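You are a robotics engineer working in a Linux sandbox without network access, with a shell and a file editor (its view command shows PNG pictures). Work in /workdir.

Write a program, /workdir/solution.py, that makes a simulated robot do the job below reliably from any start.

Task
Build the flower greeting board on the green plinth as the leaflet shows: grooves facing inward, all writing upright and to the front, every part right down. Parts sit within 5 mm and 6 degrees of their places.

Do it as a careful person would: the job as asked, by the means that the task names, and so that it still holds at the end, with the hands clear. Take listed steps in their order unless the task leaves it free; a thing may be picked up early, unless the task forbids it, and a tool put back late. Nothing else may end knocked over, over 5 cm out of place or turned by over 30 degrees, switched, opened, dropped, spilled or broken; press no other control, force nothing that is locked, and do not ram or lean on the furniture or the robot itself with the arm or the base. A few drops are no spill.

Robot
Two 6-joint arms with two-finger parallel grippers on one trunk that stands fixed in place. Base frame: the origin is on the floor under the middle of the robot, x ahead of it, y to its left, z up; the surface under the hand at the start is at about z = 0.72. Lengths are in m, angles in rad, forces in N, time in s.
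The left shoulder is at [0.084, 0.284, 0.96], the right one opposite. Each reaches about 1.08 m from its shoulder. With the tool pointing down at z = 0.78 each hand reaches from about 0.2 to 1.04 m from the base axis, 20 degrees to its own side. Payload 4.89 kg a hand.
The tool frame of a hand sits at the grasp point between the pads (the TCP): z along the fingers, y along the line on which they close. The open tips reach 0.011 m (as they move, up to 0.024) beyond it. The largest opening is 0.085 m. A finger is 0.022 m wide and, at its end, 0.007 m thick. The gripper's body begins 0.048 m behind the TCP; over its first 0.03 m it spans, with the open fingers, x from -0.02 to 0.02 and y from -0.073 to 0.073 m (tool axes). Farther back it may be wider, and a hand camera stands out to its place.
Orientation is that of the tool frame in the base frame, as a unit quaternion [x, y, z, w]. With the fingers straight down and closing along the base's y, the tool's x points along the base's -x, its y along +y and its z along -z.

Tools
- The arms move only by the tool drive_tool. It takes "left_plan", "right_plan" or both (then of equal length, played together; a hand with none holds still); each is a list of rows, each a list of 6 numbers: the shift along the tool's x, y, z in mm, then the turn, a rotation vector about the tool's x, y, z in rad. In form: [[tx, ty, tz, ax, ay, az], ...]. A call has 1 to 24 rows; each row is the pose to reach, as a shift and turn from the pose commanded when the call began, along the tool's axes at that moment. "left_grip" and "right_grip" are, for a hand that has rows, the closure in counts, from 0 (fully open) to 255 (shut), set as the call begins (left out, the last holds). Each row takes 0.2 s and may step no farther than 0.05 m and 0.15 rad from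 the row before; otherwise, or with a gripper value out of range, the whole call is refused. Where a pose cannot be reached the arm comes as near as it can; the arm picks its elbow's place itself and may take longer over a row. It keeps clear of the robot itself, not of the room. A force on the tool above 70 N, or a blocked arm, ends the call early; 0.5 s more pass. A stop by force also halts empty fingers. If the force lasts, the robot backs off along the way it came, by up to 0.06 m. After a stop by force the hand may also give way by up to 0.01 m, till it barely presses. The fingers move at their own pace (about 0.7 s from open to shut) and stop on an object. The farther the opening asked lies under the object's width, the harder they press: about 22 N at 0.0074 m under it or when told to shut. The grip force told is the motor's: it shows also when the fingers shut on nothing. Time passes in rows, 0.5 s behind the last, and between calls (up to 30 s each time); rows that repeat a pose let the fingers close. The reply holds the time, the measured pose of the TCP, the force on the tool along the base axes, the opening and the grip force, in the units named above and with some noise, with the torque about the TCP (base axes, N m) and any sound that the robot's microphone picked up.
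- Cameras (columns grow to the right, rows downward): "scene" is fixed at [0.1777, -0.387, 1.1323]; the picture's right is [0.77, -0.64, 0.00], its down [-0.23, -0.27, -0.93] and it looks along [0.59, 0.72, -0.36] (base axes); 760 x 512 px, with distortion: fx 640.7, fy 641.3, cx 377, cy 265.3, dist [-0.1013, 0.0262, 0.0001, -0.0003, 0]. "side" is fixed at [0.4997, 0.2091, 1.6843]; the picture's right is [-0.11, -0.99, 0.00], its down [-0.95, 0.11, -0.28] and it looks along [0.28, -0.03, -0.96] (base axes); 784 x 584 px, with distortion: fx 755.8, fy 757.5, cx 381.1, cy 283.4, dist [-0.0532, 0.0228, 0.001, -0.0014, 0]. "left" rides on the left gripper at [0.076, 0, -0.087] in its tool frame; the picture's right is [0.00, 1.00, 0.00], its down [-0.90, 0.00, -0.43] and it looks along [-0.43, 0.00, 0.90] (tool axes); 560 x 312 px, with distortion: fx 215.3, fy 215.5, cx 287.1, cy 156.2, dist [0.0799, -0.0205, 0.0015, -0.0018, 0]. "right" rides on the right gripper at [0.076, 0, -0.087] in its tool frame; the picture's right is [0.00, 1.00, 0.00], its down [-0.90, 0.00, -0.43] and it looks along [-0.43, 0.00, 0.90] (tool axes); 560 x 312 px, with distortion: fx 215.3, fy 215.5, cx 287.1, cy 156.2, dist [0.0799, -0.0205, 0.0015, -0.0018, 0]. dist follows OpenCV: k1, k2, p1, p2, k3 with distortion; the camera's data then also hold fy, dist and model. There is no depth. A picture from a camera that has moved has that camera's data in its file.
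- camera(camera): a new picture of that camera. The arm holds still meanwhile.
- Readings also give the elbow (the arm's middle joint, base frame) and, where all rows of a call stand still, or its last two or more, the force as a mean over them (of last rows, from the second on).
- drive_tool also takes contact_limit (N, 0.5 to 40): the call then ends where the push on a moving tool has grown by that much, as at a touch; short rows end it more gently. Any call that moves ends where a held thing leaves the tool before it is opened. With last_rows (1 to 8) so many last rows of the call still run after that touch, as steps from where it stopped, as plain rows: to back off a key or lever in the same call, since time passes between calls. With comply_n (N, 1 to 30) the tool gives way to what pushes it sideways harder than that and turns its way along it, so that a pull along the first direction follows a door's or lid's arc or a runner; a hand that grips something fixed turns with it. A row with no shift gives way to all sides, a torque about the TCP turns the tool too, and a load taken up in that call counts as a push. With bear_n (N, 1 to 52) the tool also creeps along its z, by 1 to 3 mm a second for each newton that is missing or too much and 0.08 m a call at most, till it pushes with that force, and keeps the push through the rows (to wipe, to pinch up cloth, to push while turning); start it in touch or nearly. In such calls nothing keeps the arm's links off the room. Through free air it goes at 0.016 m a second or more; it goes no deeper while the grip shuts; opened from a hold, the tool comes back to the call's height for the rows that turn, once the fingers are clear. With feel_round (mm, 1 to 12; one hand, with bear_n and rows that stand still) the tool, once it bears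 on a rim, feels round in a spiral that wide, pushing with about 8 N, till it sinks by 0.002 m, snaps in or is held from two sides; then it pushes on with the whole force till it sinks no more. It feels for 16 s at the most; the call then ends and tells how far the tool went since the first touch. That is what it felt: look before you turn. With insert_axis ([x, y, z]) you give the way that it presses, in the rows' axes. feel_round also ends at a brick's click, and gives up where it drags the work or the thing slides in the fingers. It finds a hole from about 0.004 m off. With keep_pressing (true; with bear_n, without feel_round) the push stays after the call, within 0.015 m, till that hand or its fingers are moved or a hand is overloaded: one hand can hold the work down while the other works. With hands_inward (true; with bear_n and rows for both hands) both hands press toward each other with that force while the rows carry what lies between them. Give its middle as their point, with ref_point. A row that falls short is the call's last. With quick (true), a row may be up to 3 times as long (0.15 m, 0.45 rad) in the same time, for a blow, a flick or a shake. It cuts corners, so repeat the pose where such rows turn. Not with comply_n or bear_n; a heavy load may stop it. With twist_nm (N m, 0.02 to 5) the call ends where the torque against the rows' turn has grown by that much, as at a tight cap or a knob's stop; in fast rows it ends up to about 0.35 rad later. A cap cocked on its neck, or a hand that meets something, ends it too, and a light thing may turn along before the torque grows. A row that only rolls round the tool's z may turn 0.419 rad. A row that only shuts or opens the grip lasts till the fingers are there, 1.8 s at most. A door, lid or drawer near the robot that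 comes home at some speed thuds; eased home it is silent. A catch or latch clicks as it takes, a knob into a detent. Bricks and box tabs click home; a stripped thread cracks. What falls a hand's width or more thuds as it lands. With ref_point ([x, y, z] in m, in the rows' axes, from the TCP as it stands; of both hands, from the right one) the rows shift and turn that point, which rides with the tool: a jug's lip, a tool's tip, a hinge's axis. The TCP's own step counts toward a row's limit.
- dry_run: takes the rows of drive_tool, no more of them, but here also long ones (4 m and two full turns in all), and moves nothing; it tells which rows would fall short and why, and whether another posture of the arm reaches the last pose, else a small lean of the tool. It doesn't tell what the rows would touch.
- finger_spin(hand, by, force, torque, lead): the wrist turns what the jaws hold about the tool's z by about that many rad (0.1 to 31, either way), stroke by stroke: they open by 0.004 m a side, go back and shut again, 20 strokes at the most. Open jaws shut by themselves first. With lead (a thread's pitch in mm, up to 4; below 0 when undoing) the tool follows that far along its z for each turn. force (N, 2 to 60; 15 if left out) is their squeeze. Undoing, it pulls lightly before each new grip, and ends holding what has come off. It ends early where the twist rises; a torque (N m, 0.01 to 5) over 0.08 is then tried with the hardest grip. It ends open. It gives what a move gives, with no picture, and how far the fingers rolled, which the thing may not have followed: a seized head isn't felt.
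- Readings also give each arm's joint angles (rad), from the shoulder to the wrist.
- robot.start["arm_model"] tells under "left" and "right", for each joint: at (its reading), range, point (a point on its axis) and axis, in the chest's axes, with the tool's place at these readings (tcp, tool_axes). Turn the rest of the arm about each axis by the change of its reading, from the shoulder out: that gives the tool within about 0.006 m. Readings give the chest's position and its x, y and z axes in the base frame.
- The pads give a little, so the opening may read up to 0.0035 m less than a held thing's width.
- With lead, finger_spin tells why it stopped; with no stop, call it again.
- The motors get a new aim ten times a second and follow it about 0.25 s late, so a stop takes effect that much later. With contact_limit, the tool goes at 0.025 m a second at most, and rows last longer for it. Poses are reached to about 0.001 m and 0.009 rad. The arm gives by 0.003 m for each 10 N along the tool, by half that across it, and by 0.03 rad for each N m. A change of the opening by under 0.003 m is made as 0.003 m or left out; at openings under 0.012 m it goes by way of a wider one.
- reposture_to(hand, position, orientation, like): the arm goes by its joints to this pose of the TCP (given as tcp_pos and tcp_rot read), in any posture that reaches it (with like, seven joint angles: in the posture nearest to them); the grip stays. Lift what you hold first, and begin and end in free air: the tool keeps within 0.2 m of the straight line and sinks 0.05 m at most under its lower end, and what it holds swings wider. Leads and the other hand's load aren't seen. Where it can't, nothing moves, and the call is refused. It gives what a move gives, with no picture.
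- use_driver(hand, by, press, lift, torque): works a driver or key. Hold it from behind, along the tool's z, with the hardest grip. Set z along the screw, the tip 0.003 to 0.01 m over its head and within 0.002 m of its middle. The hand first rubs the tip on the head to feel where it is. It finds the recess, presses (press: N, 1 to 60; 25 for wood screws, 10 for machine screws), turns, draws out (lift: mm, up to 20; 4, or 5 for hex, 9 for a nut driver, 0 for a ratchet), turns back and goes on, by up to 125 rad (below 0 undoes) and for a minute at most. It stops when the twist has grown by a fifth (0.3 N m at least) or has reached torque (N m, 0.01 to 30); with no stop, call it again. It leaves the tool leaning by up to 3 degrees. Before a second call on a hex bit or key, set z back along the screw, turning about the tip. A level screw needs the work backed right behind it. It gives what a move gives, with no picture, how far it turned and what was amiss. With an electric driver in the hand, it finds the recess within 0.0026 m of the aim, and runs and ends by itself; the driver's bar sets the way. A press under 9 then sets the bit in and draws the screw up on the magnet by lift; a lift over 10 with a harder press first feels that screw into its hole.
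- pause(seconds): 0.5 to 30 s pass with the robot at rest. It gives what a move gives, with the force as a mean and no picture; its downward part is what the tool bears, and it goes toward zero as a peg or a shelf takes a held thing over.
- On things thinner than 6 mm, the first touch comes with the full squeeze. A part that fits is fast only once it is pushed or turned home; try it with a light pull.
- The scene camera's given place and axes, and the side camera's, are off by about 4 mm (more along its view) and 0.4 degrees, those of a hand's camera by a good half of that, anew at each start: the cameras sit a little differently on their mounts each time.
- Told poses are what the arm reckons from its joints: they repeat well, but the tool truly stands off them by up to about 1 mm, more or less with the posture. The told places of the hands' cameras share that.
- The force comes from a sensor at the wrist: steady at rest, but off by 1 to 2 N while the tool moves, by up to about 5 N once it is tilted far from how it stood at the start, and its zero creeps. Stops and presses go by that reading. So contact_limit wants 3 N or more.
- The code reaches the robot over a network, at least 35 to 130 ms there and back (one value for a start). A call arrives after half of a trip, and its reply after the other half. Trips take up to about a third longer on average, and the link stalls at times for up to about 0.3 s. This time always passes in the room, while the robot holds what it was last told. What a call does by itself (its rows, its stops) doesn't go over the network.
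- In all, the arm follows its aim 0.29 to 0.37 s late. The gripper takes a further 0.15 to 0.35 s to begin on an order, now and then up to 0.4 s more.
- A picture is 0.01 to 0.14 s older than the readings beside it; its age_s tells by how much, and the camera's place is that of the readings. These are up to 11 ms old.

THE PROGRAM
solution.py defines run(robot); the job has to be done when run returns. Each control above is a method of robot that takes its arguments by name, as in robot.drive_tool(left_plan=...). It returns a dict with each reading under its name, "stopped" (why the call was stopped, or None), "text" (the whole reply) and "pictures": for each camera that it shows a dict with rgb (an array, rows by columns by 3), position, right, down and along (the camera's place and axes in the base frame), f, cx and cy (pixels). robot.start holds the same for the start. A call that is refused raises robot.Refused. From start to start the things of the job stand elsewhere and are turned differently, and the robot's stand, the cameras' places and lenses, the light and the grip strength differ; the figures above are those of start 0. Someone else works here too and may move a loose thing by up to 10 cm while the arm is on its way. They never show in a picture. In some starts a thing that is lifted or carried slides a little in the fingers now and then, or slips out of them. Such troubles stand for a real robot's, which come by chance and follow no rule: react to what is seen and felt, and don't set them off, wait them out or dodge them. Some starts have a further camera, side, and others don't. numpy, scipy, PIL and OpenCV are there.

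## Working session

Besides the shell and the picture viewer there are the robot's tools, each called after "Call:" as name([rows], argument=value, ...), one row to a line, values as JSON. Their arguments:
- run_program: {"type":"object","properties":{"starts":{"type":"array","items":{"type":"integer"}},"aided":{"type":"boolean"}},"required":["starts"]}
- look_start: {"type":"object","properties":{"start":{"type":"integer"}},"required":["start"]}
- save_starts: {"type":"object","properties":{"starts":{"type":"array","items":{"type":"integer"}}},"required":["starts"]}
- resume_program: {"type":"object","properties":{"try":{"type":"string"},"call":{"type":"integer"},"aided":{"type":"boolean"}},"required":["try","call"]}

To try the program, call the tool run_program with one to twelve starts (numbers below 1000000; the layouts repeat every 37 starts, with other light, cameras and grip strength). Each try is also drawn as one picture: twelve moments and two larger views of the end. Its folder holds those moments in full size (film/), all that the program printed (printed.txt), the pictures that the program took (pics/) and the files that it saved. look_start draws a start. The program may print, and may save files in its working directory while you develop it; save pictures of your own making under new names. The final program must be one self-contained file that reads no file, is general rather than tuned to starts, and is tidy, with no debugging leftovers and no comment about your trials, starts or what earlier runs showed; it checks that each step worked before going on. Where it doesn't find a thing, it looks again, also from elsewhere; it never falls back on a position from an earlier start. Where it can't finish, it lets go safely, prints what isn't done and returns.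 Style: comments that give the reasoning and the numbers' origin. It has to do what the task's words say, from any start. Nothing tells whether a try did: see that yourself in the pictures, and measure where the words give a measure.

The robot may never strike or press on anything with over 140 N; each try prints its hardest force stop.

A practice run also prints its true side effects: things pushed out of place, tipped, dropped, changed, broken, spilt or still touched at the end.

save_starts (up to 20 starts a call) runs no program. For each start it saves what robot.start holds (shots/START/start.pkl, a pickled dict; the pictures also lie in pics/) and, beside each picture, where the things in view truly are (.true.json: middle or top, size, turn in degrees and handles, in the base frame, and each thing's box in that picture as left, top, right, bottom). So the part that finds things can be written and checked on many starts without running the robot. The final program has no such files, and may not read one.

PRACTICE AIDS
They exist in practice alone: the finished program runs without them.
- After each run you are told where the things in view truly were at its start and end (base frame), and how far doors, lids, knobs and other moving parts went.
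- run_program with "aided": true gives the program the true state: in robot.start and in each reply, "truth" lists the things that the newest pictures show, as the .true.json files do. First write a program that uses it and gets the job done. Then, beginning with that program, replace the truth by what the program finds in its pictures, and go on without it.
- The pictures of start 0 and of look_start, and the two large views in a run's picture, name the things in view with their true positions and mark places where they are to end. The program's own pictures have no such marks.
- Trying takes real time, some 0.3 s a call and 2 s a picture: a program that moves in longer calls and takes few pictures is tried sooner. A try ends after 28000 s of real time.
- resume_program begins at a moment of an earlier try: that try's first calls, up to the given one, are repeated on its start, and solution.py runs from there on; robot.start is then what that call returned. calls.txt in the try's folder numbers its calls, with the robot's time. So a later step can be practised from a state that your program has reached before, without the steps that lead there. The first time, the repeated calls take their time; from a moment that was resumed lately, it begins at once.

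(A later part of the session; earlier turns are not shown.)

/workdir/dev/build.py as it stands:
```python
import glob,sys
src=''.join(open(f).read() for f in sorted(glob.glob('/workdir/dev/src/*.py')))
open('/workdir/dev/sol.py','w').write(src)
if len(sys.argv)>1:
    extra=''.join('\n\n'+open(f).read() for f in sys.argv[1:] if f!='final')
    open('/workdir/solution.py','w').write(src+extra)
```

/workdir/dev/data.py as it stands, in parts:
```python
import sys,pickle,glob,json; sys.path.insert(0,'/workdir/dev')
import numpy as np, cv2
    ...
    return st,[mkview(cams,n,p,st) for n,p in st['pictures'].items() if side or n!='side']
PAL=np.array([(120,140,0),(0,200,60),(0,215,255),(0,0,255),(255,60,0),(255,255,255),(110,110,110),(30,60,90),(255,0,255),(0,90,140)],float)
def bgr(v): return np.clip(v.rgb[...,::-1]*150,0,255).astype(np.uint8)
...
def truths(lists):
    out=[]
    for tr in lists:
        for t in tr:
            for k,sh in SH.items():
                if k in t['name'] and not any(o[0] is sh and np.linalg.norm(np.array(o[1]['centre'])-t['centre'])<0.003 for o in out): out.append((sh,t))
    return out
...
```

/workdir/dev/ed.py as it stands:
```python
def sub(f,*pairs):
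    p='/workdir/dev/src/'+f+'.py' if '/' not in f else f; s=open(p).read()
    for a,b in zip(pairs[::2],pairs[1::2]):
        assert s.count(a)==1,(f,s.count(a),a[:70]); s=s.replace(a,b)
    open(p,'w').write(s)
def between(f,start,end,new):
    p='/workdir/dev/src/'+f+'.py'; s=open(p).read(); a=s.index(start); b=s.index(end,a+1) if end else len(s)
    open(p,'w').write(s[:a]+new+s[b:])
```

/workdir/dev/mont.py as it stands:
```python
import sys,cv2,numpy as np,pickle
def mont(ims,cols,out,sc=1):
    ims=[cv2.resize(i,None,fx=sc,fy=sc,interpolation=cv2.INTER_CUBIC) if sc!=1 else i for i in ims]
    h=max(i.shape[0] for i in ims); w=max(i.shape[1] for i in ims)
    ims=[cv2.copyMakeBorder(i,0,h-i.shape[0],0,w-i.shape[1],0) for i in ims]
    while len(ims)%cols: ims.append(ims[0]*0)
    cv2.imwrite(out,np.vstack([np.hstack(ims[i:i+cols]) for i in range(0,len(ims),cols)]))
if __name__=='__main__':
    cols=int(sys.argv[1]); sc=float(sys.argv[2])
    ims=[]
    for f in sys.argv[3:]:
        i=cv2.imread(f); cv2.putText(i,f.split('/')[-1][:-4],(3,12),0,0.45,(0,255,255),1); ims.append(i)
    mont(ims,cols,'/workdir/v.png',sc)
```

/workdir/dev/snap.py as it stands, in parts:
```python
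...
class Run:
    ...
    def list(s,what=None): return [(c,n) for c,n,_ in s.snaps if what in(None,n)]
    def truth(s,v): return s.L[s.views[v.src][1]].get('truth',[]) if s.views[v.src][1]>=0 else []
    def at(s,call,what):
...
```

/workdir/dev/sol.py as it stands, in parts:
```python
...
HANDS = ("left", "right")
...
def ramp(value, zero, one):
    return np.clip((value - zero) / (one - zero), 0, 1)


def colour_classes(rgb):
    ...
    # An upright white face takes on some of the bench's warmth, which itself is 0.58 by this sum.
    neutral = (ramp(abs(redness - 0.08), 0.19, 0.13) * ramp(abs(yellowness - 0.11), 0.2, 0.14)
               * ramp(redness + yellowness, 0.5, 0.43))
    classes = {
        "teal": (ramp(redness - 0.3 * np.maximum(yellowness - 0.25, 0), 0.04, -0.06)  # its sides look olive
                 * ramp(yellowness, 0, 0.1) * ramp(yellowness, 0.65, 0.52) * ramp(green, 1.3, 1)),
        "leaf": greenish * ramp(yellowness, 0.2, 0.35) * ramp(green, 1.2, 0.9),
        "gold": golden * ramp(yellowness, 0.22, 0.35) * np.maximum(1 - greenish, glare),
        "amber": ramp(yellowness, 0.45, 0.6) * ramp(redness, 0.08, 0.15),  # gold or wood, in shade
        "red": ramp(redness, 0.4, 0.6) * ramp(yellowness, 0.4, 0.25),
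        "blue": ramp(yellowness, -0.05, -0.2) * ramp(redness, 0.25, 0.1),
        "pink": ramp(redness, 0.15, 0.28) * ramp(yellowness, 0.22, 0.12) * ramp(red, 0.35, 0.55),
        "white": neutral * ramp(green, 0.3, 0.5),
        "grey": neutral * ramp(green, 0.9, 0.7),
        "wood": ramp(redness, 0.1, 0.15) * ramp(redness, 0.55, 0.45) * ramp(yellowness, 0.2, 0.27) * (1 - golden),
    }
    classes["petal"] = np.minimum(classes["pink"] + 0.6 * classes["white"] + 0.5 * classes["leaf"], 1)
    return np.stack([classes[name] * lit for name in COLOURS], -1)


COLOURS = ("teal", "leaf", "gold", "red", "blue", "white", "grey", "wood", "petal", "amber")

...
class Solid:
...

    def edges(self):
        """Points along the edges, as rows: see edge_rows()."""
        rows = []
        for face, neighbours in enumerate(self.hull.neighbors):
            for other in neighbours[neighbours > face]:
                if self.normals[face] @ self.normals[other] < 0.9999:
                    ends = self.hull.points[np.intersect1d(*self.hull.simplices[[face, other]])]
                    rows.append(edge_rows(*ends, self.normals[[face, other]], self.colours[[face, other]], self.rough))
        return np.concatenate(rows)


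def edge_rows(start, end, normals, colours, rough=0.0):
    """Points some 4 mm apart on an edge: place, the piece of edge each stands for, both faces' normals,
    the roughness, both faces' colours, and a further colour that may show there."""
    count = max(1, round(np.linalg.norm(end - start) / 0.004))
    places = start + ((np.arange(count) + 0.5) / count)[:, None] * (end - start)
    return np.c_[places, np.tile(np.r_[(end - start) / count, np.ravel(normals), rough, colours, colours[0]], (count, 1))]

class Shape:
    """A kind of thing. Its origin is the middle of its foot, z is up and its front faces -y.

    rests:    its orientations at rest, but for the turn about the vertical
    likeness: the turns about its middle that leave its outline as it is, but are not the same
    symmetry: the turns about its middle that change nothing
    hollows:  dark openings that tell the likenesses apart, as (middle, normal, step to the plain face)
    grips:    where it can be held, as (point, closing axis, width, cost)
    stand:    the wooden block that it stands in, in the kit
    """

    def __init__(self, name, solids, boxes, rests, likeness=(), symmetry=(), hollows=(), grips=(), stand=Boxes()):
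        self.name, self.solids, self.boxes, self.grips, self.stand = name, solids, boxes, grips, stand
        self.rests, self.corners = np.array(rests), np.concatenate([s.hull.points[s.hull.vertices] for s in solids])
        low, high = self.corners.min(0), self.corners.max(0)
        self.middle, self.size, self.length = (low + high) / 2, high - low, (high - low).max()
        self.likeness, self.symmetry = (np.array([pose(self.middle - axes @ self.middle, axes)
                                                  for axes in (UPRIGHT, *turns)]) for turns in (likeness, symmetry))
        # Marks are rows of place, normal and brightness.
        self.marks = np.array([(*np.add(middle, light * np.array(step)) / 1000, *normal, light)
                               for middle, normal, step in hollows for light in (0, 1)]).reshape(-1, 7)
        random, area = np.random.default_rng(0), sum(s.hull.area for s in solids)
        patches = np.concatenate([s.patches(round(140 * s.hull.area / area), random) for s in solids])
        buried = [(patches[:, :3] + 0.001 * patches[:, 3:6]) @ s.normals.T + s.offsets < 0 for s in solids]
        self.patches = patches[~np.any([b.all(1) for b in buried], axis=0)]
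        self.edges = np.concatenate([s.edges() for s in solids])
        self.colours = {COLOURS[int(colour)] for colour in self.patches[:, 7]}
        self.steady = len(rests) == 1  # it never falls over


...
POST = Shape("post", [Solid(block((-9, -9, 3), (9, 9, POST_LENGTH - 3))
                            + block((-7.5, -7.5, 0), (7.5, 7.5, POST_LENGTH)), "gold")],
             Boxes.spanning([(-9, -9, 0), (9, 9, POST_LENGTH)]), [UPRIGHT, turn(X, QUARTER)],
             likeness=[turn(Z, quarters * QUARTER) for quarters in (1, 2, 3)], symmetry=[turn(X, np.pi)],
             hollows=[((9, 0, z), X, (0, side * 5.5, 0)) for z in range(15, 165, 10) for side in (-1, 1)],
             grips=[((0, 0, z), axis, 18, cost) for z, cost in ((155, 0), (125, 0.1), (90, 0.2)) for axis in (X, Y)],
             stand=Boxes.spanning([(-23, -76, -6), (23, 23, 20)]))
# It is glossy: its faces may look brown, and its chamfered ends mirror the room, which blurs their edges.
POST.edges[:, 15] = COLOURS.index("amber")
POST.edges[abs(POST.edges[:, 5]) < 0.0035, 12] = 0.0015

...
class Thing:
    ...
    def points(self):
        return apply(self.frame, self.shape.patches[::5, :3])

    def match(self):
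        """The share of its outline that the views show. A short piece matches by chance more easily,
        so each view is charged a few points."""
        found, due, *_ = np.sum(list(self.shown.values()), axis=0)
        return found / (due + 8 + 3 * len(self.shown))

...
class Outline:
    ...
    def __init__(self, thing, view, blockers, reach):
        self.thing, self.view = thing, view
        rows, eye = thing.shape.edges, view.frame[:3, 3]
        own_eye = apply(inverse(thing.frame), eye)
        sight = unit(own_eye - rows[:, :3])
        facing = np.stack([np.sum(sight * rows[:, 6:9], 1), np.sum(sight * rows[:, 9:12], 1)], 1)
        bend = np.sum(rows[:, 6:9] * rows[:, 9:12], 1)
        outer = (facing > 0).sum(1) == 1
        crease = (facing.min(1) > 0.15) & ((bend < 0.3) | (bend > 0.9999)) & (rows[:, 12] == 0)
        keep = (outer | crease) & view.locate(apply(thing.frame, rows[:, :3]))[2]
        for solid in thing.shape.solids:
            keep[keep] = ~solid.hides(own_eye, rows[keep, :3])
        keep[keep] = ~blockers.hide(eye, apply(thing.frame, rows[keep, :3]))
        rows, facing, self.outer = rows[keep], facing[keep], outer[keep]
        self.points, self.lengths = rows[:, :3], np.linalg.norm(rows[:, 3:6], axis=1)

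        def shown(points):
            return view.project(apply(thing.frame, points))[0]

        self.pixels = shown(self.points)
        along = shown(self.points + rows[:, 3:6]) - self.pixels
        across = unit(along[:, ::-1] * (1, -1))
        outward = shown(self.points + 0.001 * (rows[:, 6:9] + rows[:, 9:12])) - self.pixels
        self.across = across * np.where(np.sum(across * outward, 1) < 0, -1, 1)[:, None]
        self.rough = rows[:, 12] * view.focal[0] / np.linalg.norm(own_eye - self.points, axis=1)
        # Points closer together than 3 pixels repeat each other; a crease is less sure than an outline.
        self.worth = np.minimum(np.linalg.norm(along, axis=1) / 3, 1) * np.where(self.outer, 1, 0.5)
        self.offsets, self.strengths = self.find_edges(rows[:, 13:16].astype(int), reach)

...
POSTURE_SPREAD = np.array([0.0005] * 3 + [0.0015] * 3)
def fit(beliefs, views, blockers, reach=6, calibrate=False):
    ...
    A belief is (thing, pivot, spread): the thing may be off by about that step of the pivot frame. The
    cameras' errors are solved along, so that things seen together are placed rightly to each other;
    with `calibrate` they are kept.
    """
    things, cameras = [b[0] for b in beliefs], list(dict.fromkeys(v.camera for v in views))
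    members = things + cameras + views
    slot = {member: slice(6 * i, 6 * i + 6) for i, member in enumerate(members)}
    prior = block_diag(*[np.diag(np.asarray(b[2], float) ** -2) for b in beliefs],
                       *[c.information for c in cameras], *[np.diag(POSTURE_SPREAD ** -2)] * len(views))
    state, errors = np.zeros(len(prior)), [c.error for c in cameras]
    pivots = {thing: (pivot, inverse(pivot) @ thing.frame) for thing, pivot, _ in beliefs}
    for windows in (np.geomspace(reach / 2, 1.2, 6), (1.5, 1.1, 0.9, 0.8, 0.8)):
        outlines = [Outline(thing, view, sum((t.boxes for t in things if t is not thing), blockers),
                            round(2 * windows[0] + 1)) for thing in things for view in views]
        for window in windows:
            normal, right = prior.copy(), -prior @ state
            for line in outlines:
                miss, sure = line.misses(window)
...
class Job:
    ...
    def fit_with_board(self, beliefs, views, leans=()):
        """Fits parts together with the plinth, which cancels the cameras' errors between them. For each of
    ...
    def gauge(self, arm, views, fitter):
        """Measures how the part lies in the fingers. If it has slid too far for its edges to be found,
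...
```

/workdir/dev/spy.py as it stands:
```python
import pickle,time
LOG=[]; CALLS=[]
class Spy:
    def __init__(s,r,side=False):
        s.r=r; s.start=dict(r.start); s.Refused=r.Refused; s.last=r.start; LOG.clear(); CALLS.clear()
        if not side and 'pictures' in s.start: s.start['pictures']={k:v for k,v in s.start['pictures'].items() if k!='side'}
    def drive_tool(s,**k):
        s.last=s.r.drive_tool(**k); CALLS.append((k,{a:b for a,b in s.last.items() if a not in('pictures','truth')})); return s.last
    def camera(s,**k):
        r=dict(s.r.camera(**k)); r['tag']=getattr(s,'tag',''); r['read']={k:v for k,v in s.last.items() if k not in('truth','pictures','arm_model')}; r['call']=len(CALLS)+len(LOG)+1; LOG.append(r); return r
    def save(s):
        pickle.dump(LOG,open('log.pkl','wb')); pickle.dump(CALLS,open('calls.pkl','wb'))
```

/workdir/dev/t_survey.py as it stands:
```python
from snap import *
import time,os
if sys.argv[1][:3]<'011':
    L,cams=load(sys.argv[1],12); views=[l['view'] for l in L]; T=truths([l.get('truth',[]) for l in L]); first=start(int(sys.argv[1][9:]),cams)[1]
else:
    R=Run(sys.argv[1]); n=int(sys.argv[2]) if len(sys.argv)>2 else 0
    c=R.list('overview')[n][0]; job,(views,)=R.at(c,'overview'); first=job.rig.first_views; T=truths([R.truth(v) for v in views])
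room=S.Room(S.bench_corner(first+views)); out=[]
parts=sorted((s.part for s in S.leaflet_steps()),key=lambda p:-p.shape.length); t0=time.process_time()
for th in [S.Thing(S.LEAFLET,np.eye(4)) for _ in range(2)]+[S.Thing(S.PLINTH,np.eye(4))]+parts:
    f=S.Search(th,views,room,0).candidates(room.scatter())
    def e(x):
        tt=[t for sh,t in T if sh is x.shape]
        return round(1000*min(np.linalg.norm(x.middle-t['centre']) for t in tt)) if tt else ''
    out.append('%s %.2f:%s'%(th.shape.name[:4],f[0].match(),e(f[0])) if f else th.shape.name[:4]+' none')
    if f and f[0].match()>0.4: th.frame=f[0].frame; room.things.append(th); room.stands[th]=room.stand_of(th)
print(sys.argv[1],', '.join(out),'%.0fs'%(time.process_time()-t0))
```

```bash
cd /workdir/dev; cat > /tmp/e.py <<'EOF'
import sys; sys.path.insert(0,'/workdir/dev')
from ed import *
sub('30_view',
'''        "amber": ramp(yellowness, 0.45, 0.6) * ramp(redness, 0.08, 0.15),  # gold or wood, in shade
''','''        "amber": ramp(yellowness, 0.45, 0.6) * ramp(redness, 0.08, 0.15),
        "olive": ramp(green, 0.46, 0.36) * ramp(redness, 0.28, 0.2) * ramp(yellowness, 0.1, 0.2),
''',
'''"petal", "amber")''','''"petal", "amber", "olive")
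# In shade, lit by the bench alone, these colours turn into others, too common to search by.
SHADES = {"gold": "amber", "teal": "olive", "leaf": "olive"}''')
between('40_shapes','    def edges(self):','class Shape:','''    def edges(self):
        """Points some 4 mm apart on the edges, as rows: place, the piece of edge that each stands for, both
        faces' normals, the roughness, both faces' colours, and a further colour that may show there."""
        rows, shade = [], COLOURS.index(SHADES.get(self.looks[0], self.looks[0]))
        for face, neighbours in enumerate(self.hull.neighbors):
            for pair in ([face, other] for other in neighbours[neighbours > face]):
                if np.dot(*self.normals[pair]) < 0.9999:
                    start, end = self.hull.points[np.intersect1d(*self.hull.simplices[pair])]
                    count = max(1, round(np.linalg.norm(end - start) / 0.004))
                    piece = (end - start) / count
                    rows += [(*start + (i + 0.5) * piece, *piece, *self.normals[pair].flat, self.rough,
                              *self.colours[pair], shade) for i in range(count)]
        return np.array(rows)


''')
sub('40_shapes','''# It is glossy: its faces may look brown, and its chamfered ends mirror the room, which blurs their edges.
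POST.edges[:, 15] = COLOURS.index("amber")
''','''# Its chamfered ends mirror the room, which blurs their edges.
''')
sub('50_fit','''*[np.diag(POSTURE_SPREAD ** -2)] * len(views))''','''
                       *[np.diag((POSTURE_SPREAD * (1 if v.camera.name in HANDS else 0.3)) ** -2) for v in views])''','''for c in cameras], \n''','''for c in cameras],\n''',
'''((bend < 0.3) | (bend > 0.9999))''','''(bend < 0.3)''')
sub('/workdir/dev/data.py',"(0,90,140)],float)","(0,90,140),(0,70,70)],float)")
EOF
python /tmp/e.py; python build.py;  cat > t_gauge.py <<'EOF'
# t_gauge.py RUN [maxcall]: recalibrate, then redo each gauge; part-minus-plinth error vs truth
from snap import *
R=Run(sys.argv[1]); out=[]; hi=int(sys.argv[2]) if len(sys.argv)>2 else 9999
for c,_ in R.list('gauge'):
    if c>hi: continue
    job,(arm,views)=R.at(c,'gauge'); st=[s for s in job.steps if s.part is arm.held][0]; b=job.plinth.frame
    leans=[(s.seat,.015) for s in job.steps[:2]] if st.between_posts else ()
    job.gauge(arm,views,lambda b:job.fit_with_board([b],views,leans))
    T=truths([R.truth(v) for v in views]); e=[min((th.middle-t['centre'] for sh,t in T if sh is th.shape),key=np.linalg.norm,default=np.zeros(3)) for th in(job.plinth,st.part)]
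    s=np.sum(list(job.plinth.shown.values()),0)
    out.append('%s %.2f pl %.2f e%d/%d %s %s'%(st.name[-6:],st.part.match(),job.plinth.match(),*s[2:],np.round(e[0][:2]*1e3,1),np.round((e[1]-e[0])*1e3,1)))
print(sys.argv[1],*out,sep='\n ')
EOF
export OMP_NUM_THREADS=1; python t_gauge.py 012_start1 > /tmp/o1 & python t_gauge.py 012_start35 310 >/tmp/o2; wait; cat /tmp/o1 /tmp/o2
```

```text
012_start1
 t post 0.87 pl 0.87 e69/96 [ 0.4 -0. ] [-0.5  0.4  0.4]
 t post 0.89 pl 0.93 e56/58 [-0.  -0.1] [-0.4  0.1  1.7]
  panel 0.91 pl 0.86 e53/62 [0.4 0.3] [-0.3  0.   0.8]
  panel 0.90 pl 0.75 e64/72 [ 0.4 -0. ] [-0.  -0.1  1.4]
  panel 0.91 pl 0.76 e63/71 [ 0.4 -0.2] [0.6 0.5 1.7]
 crown 0.85 pl 0.82 e45/49 [0.2 0.1] [-0.1 -0.4  0.4]
 t posy 0.62 pl 0.78 e48/51 [ 1.3 -0.4] [-1.   0.1  1.5]
 t posy 0.63 pl 0.79 e47/50 [ 1.1 -0.2] [-0.3  0.3  1.2]
 t posy 0.67 pl 0.80 e55/58 [0.2 0.2] [-0.1 -0.3  0.3]
 t posy 0.68 pl 0.79 e53/57 [0.3 0.2] [-0.5  0.  -0.2]
 e card 0.73 pl 0.76 e31/34 [0.4 0.2] [-1.3 -0.5  0.4]
 e card 0.74 pl 0.75 e26/28 [0.3 0.3] [-1.  -0.5  0.5]
012_start35
 t post 0.89 pl 0.90 e58/63 [-0.2 -0.9] [-0.1  0.5  1.6]
 t post 0.73 pl 0.86 e59/87 [-0.4 -1.1] [0.4 0.2 1.4]
  panel 0.79 pl 0.88 e55/60 [ 0.1 -0.8] [-0.3  0.7  1.1]
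  panel 0.82 pl 0.85 e36/48 [ 0.2 -0.2] [-0.  -0.   1.3]
  panel 0.87 pl 0.84 e40/51 [-0.2 -0.2] [0.3 0.  1.1]
 crown 0.82 pl 0.79 e25/28 [-0.1  0.2] [ 1.6 -0.3 -0.2]
 t posy 0.60 pl 0.79 e45/60 [-0.2 -0.4] [0.4 0.4 1. ]
 t posy 0.63 pl 0.81 e47/61 [-0.3 -0.6] [-0.3 -0.2  1. ]
 t posy 0.63 pl 0.74 e42/65 [-0.5 -0.8] [-0.4  0.9  0.4]
```

```bash
cd /workdir; python dev/build.py dev/spy.py dev/x_debug.py; ls runs/012_start1
```

```text
calls.pkl
calls.txt
debug.txt
film
film.png
log.pkl
pics
printed.txt
snaps.pkl
solution.py
```

Call:
run_program(starts=[2,35,29,23,8,14], aided=true)

```text
start 2: the program did not end by itself; ended at 591 s after 281 calls; force stops 0; side effects: none; picture: runs/013_start2/film.png
truly, at the start (base frame, m): green plinth middle [0.814, 0.177, 0.734], turned -88.0 degrees; red lettered panel middle [0.618, 0.355, 0.759], turned -90.0 degrees; blue lettered panel middle [0.682, 0.355, 0.759], turned -90.0 degrees; gold grooved post middle [0.735, -0.065, 0.812], turned -180.0 degrees; yellow posy middle [0.832, -0.145, 0.748], turned 97.0 degrees; gold grooved post middle [0.735, -0.145, 0.812], turned -180.0 degrees; yellow posy middle [0.791, -0.029, 0.748], turned 90.0 degrees; pink flower crown middle [0.664, 0.085, 0.751], turned -102.0 degrees; white name card middle [0.62, -0.105, 0.745], turned -90.0 degrees; narrow pink petal cup middle [0.695, -0.242, 0.749], turned -90.0 degrees; sleeve with two leaves middle [0.695, -0.325, 0.747], turned -90.0 degrees; flower board leaflet middle [0.989, 0.27, 0.853], turned -88.0 degrees; stem with a brass nut middle [0.777, -0.242, 0.772], turned -90.0 degrees; wide red petal cup middle [0.777, -0.33, 0.747], turned -90.0 degrees; pale green calyx middle [0.695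, -0.412, 0.738], turned -90.0 degrees
truly, at the end (base frame, m): green plinth middle [0.814, 0.177, 0.734], turned -88.0 degrees; red lettered panel middle [0.834, 0.179, 0.781], turned -88.0 degrees; blue lettered panel middle [0.834, 0.178, 0.847], turned -88.0 degrees; gold grooved post middle [0.831, 0.278, 0.812], turned -88.0 degrees; yellow posy middle [0.832, -0.145, 0.748], turned 97.0 degrees; gold grooved post middle [0.837, 0.078, 0.812], turned 92.0 degrees; yellow posy middle [0.791, -0.029, 0.748], turned 90.0 degrees; pink flower crown middle [0.834, 0.178, 0.914], turned -88.0 degrees; white name card middle [0.62, -0.105, 0.745], turned -90.0 degrees; stem with a brass nut middle [0.777, -0.242, 0.772], turned -90.0 degrees; flower board leaflet middle [0.989, 0.27, 0.853], turned -88.0 degrees; narrow pink petal cup middle [0.695, -0.242, 0.749], turned -90.0 degrees; wide red petal cup middle [0.777, -0.33, 0.747], turned -90.0 degrees; sleeve with two leaves middle [0.695, -0.325, 0.747], turned -90.0 degrees; cream light bud middle [0.777, -0.41, 0.752], turned -90.0 degrees; pale green calyx middle [0.695, -0.412, 0.738], turned -90.0 degrees
the post slipped out of the left hand; trying again

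start 35: the program did not end by itself; ended at 345 s after 138 calls; force stops 0; side effects: fb post2 is still touched; picture: runs/013_start35/film.png
truly, at the start (base frame, m): green plinth middle [0.589, -0.532, 0.734], turned 50.0 degrees; red lettered panel middle [0.653, -0.221, 0.759], turned -135.0 degrees; blue lettered panel middle [0.698, -0.266, 0.759], turned -135.0 degrees; gold grooved post middle [0.439, -0.601, 0.812], turned 135.0 degrees; yellow posy middle [0.458, -0.51, 0.748], turned 28.0 degrees; gold grooved post middle [0.382, -0.657, 0.812], turned 135.0 degrees; yellow posy middle [0.246, -0.624, 0.748], turned -43.0 degrees; pink flower crown middle [0.47, -0.371, 0.751], turned 50.0 degrees; white name card middle [0.329, -0.548, 0.745], turned -135.0 degrees; narrow pink petal cup middle [0.285, -0.698, 0.749], turned -135.0 degrees; stem with a brass nut middle [0.343, -0.756, 0.772], turned -135.0 degrees; sleeve with two leaves middle [0.227, -0.757, 0.747], turned -135.0 degrees; wide red petal cup middle [0.281, -0.818, 0.747], turned -135.0 degrees
truly, at the end (base frame, m): green plinth middle [0.589, -0.532, 0.734], turned 50.0 degrees; red lettered panel middle [0.653, -0.221, 0.759], turned -135.0 degrees; blue lettered panel middle [0.698, -0.266, 0.759], turned -135.0 degrees; gold grooved post middle [0.509, -0.596, 0.812], turned 50.0 degrees; yellow posy middle [0.458, -0.51, 0.748], turned 28.0 degrees; gold grooved post middle [0.637, -0.442, 0.826], turned -131.0 degrees; yellow posy middle [0.246, -0.624, 0.748], turned -43.0 degrees; pink flower crown middle [0.47, -0.371, 0.751], turned 50.0 degrees; white name card middle [0.329, -0.548, 0.745], turned -135.0 degrees; flower board leaflet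 middle [0.841, -0.56, 0.853], turned -135.0 degrees
the post slipped out of the right hand; trying again

start 29: the program ran to its end; ended at 987 s after 477 calls; force stops 0; side effects: fb posy1 is still touched; picture: runs/013_start29/film.png
truly, at the start (base frame, m): green plinth middle [0.797, 0.325, 0.734], turned 96.0 degrees; red lettered panel middle [0.618, 0.455, 0.759], turned -90.0 degrees; blue lettered panel middle [0.682, 0.455, 0.759], turned -90.0 degrees; gold grooved post middle [0.735, 0.035, 0.812], turned -180.0 degrees; yellow posy middle [0.828, 0.116, 0.748], turned 124.0 degrees; gold grooved post middle [0.735, -0.045, 0.812], turned -180.0 degrees; yellow posy middle [0.782, -0.023, 0.748], turned 47.0 degrees; pink flower crown middle [0.64, 0.201, 0.751], turned -98.0 degrees; white name card middle [0.62, -0.005, 0.745], turned -90.0 degrees; narrow pink petal cup middle [0.695, -0.142, 0.749], turned -90.0 degrees; sleeve with two leaves middle [0.695, -0.225, 0.747], turned -90.0 degrees; stem with a brass nut middle [0.777, -0.142, 0.772], turned -90.0 degrees; wide red petal cup middle [0.777, -0.23, 0.747], turned -90.0 degrees; pale green calyx middle [0.695, -0.312, 0.738], turned -90.0 degrees
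truly, at the end (base frame, m): green plinth middle [0.797, 0.325, 0.734], turned 96.0 degrees; red lettered panel middle [0.778, 0.323, 0.781], turned 96.0 degrees; blue lettered panel middle [0.777, 0.324, 0.847], turned 96.0 degrees; gold grooved post middle [0.787, 0.224, 0.812], turned 96.0 degrees; yellow posy middle [0.689, 0.175, 0.908], turned -18.0 degrees; gold grooved post middle [0.767, 0.423, 0.812], turned -84.0 degrees; yellow posy middle [0.782, -0.023, 0.748], turned 47.0 degrees; pink flower crown middle [0.778, 0.323, 0.914], turned 96.0 degrees; white name card middle [0.62, -0.005, 0.745], turned -90.0 degrees; narrow pink petal cup middle [0.695, -0.142, 0.749], turned -90.0 degrees; flower board leaflet middle [0.975, 0.366, 0.853], turned -90.0 degrees; stem with a brass nut middle [0.777, -0.142, 0.772], turned -90.0 degrees; sleeve with two leaves middle [0.695, -0.225, 0.747], turned -90.0 degrees; wide red petal cup middle [0.777, -0.23, 0.747], turned -90.0 degrees
the crown slipped out of the left hand; trying again
no hold suits the left posy; trying again
no hold suits the left posy; trying again
no hold suits the left posy; trying again
there is no room to put the posy down; trying again
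there is no room to put the posy down; trying again
there is no room to put the posy down; trying again
there is no room to put the posy down; trying again
there is no room to put the posy down; trying again
Stopped: there is no room to put the posy down.
Not done: left posy, right posy, name card.

start 23: the program ran to its end; ended at 1175 s after 694 calls; force stops 0; side effects: fb card is still touched; picture: runs/013_start23/film.png
truly, at the start (base frame, m): green plinth middle [0.656, -0.453, 0.734], turned 59.0 degrees; red lettered panel middle [0.653, -0.221, 0.759], turned -135.0 degrees; blue lettered panel middle [0.698, -0.266, 0.759], turned -135.0 degrees; gold grooved post middle [0.439, -0.601, 0.812], turned 135.0 degrees; yellow posy middle [0.415, -0.537, 0.748], turned 114.0 degrees; gold grooved post middle [0.382, -0.657, 0.812], turned 135.0 degrees; yellow posy middle [0.522, -0.593, 0.748], turned 177.0 degrees; pink flower crown middle [0.444, -0.413, 0.751], turned -133.0 degrees; white name card middle [0.329, -0.548, 0.745], turned -135.0 degrees; narrow pink petal cup middle [0.285, -0.698, 0.749], turned -135.0 degrees; stem with a brass nut middle [0.343, -0.756, 0.772], turned -135.0 degrees; sleeve with two leaves middle [0.227, -0.757, 0.747], turned -135.0 degrees; wide red petal cup middle [0.281, -0.818, 0.747], turned -135.0 degrees
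truly, at the end (base frame, m): green plinth middle [0.656, -0.453, 0.734], turned 59.0 degrees; red lettered panel middle [0.639, -0.442, 0.781], turned 59.0 degrees; blue lettered panel middle [0.639, -0.442, 0.847], turned 58.0 degrees; gold grooved post middle [0.587, -0.528, 0.812], turned 59.0 degrees; yellow posy middle [0.725, -0.392, 0.756], turned 41.0 degrees; gold grooved post middle [0.691, -0.357, 0.812], turned -121.0 degrees; yellow posy middle [0.634, -0.543, 0.756], turned 8.0 degrees; pink flower crown middle [0.638, -0.443, 0.914], turned 59.0 degrees; white name card middle [0.45, -0.448, 0.915], turned -154.0 degrees; narrow pink petal cup middle [0.285, -0.698, 0.749], turned -135.0 degrees; stem with a brass nut middle [0.343, -0.756, 0.772], turned -135.0 degrees; flower board leaflet middle [0.819, -0.581, 0.853], turned -136.0 degrees; sleeve with two leaves middle [0.227, -0.757, 0.747], turned -135.0 degrees; wide red petal cup middle [0.281, -0.818, 0.747], turned -135.0 degrees
the left post does not go in; trying again
the left post does not go in; trying again
no hold suits the name card; trying again
no hold suits the name card; trying again
no hold suits the name card; trying again
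there is no room to put the name card down; trying again
there is no room to put the name card down; trying again
there is no room to put the name card down; trying again
there is no room to put the name card down; trying again
there is no room to put the name card down; trying again
Stopped: there is no room to put the name card down.
Not done: name card.

start 8: the program did not end by itself; ended at 186 s after 79 calls; force stops 0; side effects: fb post1 is still touched; picture: runs/013_start8/film.png
truly, at the start (base frame, m): green plinth middle [0.81, 0.113, 0.734], turned -87.0 degrees; red lettered panel middle [0.618, 0.355, 0.759], turned -90.0 degrees; blue lettered panel middle [0.682, 0.355, 0.759], turned -90.0 degrees; gold grooved post middle [0.735, -0.065, 0.812], turned -180.0 degrees; yellow posy middle [0.688, 0.031, 0.748], turned 45.0 degrees; gold grooved post middle [0.735, -0.145, 0.812], turned -180.0 degrees; yellow posy middle [0.624, -0.247, 0.748], turned -7.0 degrees; pink flower crown middle [0.6, 0.097, 0.751], turned -82.0 degrees; white name card middle [0.62, -0.105, 0.745], turned -90.0 degrees; narrow pink petal cup middle [0.695, -0.242, 0.749], turned -90.0 degrees; sleeve with two leaves middle [0.695, -0.325, 0.747], turned -90.0 degrees; stem with a brass nut middle [0.777, -0.242, 0.772], turned -90.0 degrees; pale green calyx middle [0.695, -0.412, 0.738], turned -90.0 degrees; wide red petal cup middle [0.777, -0.33, 0.747], turned -90.0 degrees
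truly, at the end (base frame, m): green plinth middle [0.81, 0.113, 0.734], turned -87.0 degrees; red lettered panel middle [0.618, 0.355, 0.759], turned -90.0 degrees; blue lettered panel middle [0.682, 0.355, 0.759], turned -90.0 degrees; gold grooved post middle [0.823, 0.212, 0.851], turned -88.0 degrees; yellow posy middle [0.688, 0.031, 0.748], turned 45.0 degrees; gold grooved post middle [0.735, -0.145, 0.812], turned -180.0 degrees; yellow posy middle [0.624, -0.247, 0.748], turned -7.0 degrees; pink flower crown middle [0.6, 0.097, 0.751], turned -82.0 degrees; white name card middle [0.62, -0.105, 0.745], turned -90.0 degrees; flower board leaflet middle [0.984, 0.26, 0.853], turned -90.0 degrees

start 14: the program ran to its end; ended at 676 s after 337 calls; force stops 0; side effects: none; picture: runs/013_start14/film.png
truly, at the start (base frame, m): green plinth middle [0.77, 0.164, 0.734], turned -99.0 degrees; red lettered panel middle [0.618, 0.355, 0.759], turned -90.0 degrees; blue lettered panel middle [0.682, 0.355, 0.759], turned -90.0 degrees; gold grooved post middle [0.735, -0.065, 0.812], turned -180.0 degrees; yellow posy middle [0.803, -0.083, 0.748], turned 57.0 degrees; gold grooved post middle [0.735, -0.145, 0.812], turned -180.0 degrees; yellow posy middle [0.809, -0.171, 0.748], turned -100.0 degrees; pink flower crown middle [0.629, 0.116, 0.751], turned -90.0 degrees; white name card middle [0.62, -0.105, 0.745], turned -90.0 degrees; narrow pink petal cup middle [0.695, -0.242, 0.749], turned -90.0 degrees; sleeve with two leaves middle [0.695, -0.325, 0.747], turned -90.0 degrees; stem with a brass nut middle [0.777, -0.242, 0.772], turned -90.0 degrees; wide red petal cup middle [0.777, -0.33, 0.747], turned -90.0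 degrees; pale green calyx middle [0.695, -0.412, 0.738], turned -90.0 degrees; cream light bud middle [0.777, -0.41, 0.752], turned -90.0 degrees; white battery with a red end middle [0.62, -0.495, 0.733], turned -90.0 degrees
truly, at the end (base frame, m): green plinth middle [0.77, 0.164, 0.734], turned -99.0 degrees; red lettered panel middle [0.79, 0.161, 0.781], turned -99.0 degrees; blue lettered panel middle [0.79, 0.162, 0.847], turned -99.0 degrees; gold grooved post middle [0.806, 0.259, 0.812], turned -99.0 degrees; yellow posy middle [0.756, 0.255, 0.756], turned 65.0 degrees; gold grooved post middle [0.774, 0.062, 0.812], turned 81.0 degrees; yellow posy middle [0.728, 0.082, 0.756], turned -30.0 degrees; pink flower crown middle [0.79, 0.161, 0.914], turned -99.0 degrees; white name card middle [0.741, 0.169, 0.758], turned -99.0 degrees; narrow pink petal cup middle [0.695, -0.242, 0.749], turned -90.0 degrees; sleeve with two leaves middle [0.695, -0.325, 0.747], turned -90.0 degrees; stem with a brass nut middle [0.777, -0.242, 0.772], turned -90.0 degrees
The board is built.
```

```bash
cd /workdir; ls runs | tail -20; wc -l dev/src/*.py; free -m
```

```text
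008_start22
008_start23
008_start32
008_start35
008_start6
008_start9
009_start23
009_start32
010_start0
011_start1
011_start2
012_start1
012_start2
012_start35
013_start14
013_start2
013_start23
013_start29
013_start35
013_start8
   175 dev/src/10_base.py
    97 dev/src/20_arm_shape.py
   114 dev/src/30_view.py
   193 dev/src/40_shapes.py
   174 dev/src/50_fit.py
   213 dev/src/60_room.py
   275 dev/src/70_arm.py
   106 dev/src/80_grasp.py
   138 dev/src/85_find.py
   456 dev/src/90_job.py
  1941 total
               total        used        free      shared  buff/cache   available
Mem:            3984         317        3428          13         464        3667
Swap:              0           0           0
```

```bash
cd /workdir; for s in 2 35 8; do echo == $s; ls runs/013_start$s; tail -5 runs/013_start$s/debug.txt | cut -c1-250; tail -3 runs/013_start$s/printed.txt; done; dmesg 2>/dev/null | tail -5
```

```text
== 2
calls.txt
debug.txt
film
film.png
pics
printed.txt
solution.py
 261  556s  closed left gap 32.0 tcp [-0 0 40] z [0.00 0.00 -1.00] look 4 sc64/79 ri83/97 le82/92 si63/73 e40/56 err[-0.5 0.3 -0.8] yaw 0.6 tilt 1.4/0
 269  566s  gauge 0.84 le21/31 sc54/63 si75/87 ri148/158 e29/42 slid [0 1 1 17 -1 -5] err[0.1 -0.4 0.3] yaw 0.3 tilt 0.9/0 | pl 0.77 e38/39
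 278  580s  sits True 0.83 le73/90 sc75/89 si94/109 ri165/181 e31/44 [-0.3 -0.1 0.3 -1.6 -1.8 1.9] None
 278  580s DONE crown err[0.3 0.7 -0.7] yaw -0.0 tilt 0.1/0 cpu 165
 278  580s STEP left posy
the post slipped out of the left hand; trying again
== 35
calls.txt
debug.txt
film
film.png
pics
printed.txt
solution.py
 120  314s  recognise post True 0.88 ri73/82 ri81/82 ri76/82 e0/0 err[-0.1 -1.1 1.6] yaw 179.9 tilt 0.0/0
 120  314s   sides post [-0.06 -0.29 0.68 -0.22]
 120  314s  found post True 3 err[-0.1 -1.1 1.6] yaw -0.1 tilt 0.0/0
 128  329s  closed right gap 18.0 tcp [0 0 165] z [0.00 -0.00 -1.00] look /99 ri96/99 ri93/98 sc66/68 ri51/54 e0/0 err[0.1 -0.3 0.7] yaw 0.6 tilt 0.2/0
 136  338s  gauge 0.73 ri39/43 sc61/61 le47/77 e0/0 slid [0 0 -0 -3 1 16] err[-0.2 -0.4 1.2] yaw 0.7 tilt 0.1/0 | pl 0.89 e64/84
the post slipped out of the right hand; trying again
== 8
calls.txt
debug.txt
film
film.png
pics
printed.txt
solution.py
  55  140s STEP left post
  61  151s  recognise post True 0.92 ri84/85 ri81/82 ri72/73 e0/0 err[0.1 -0.6 0.9] yaw 177.7 tilt 0.2/0
  61  151s   sides post [0.00 -0.24 0.58 -0.16]
  61  151s  found post True 3 err[0.1 -0.6 0.9] yaw -2.3 tilt 0.2/0
  71  174s  closed left gap 18.0 tcp [-0 0 165] z [0.00 0.00 -1.00] look /85 ri71/73 sc80/80 ri35/39 le39/47 e0/0 err[0.4 -0.9 1.6] yaw -1.1 tilt 0.0/0
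```

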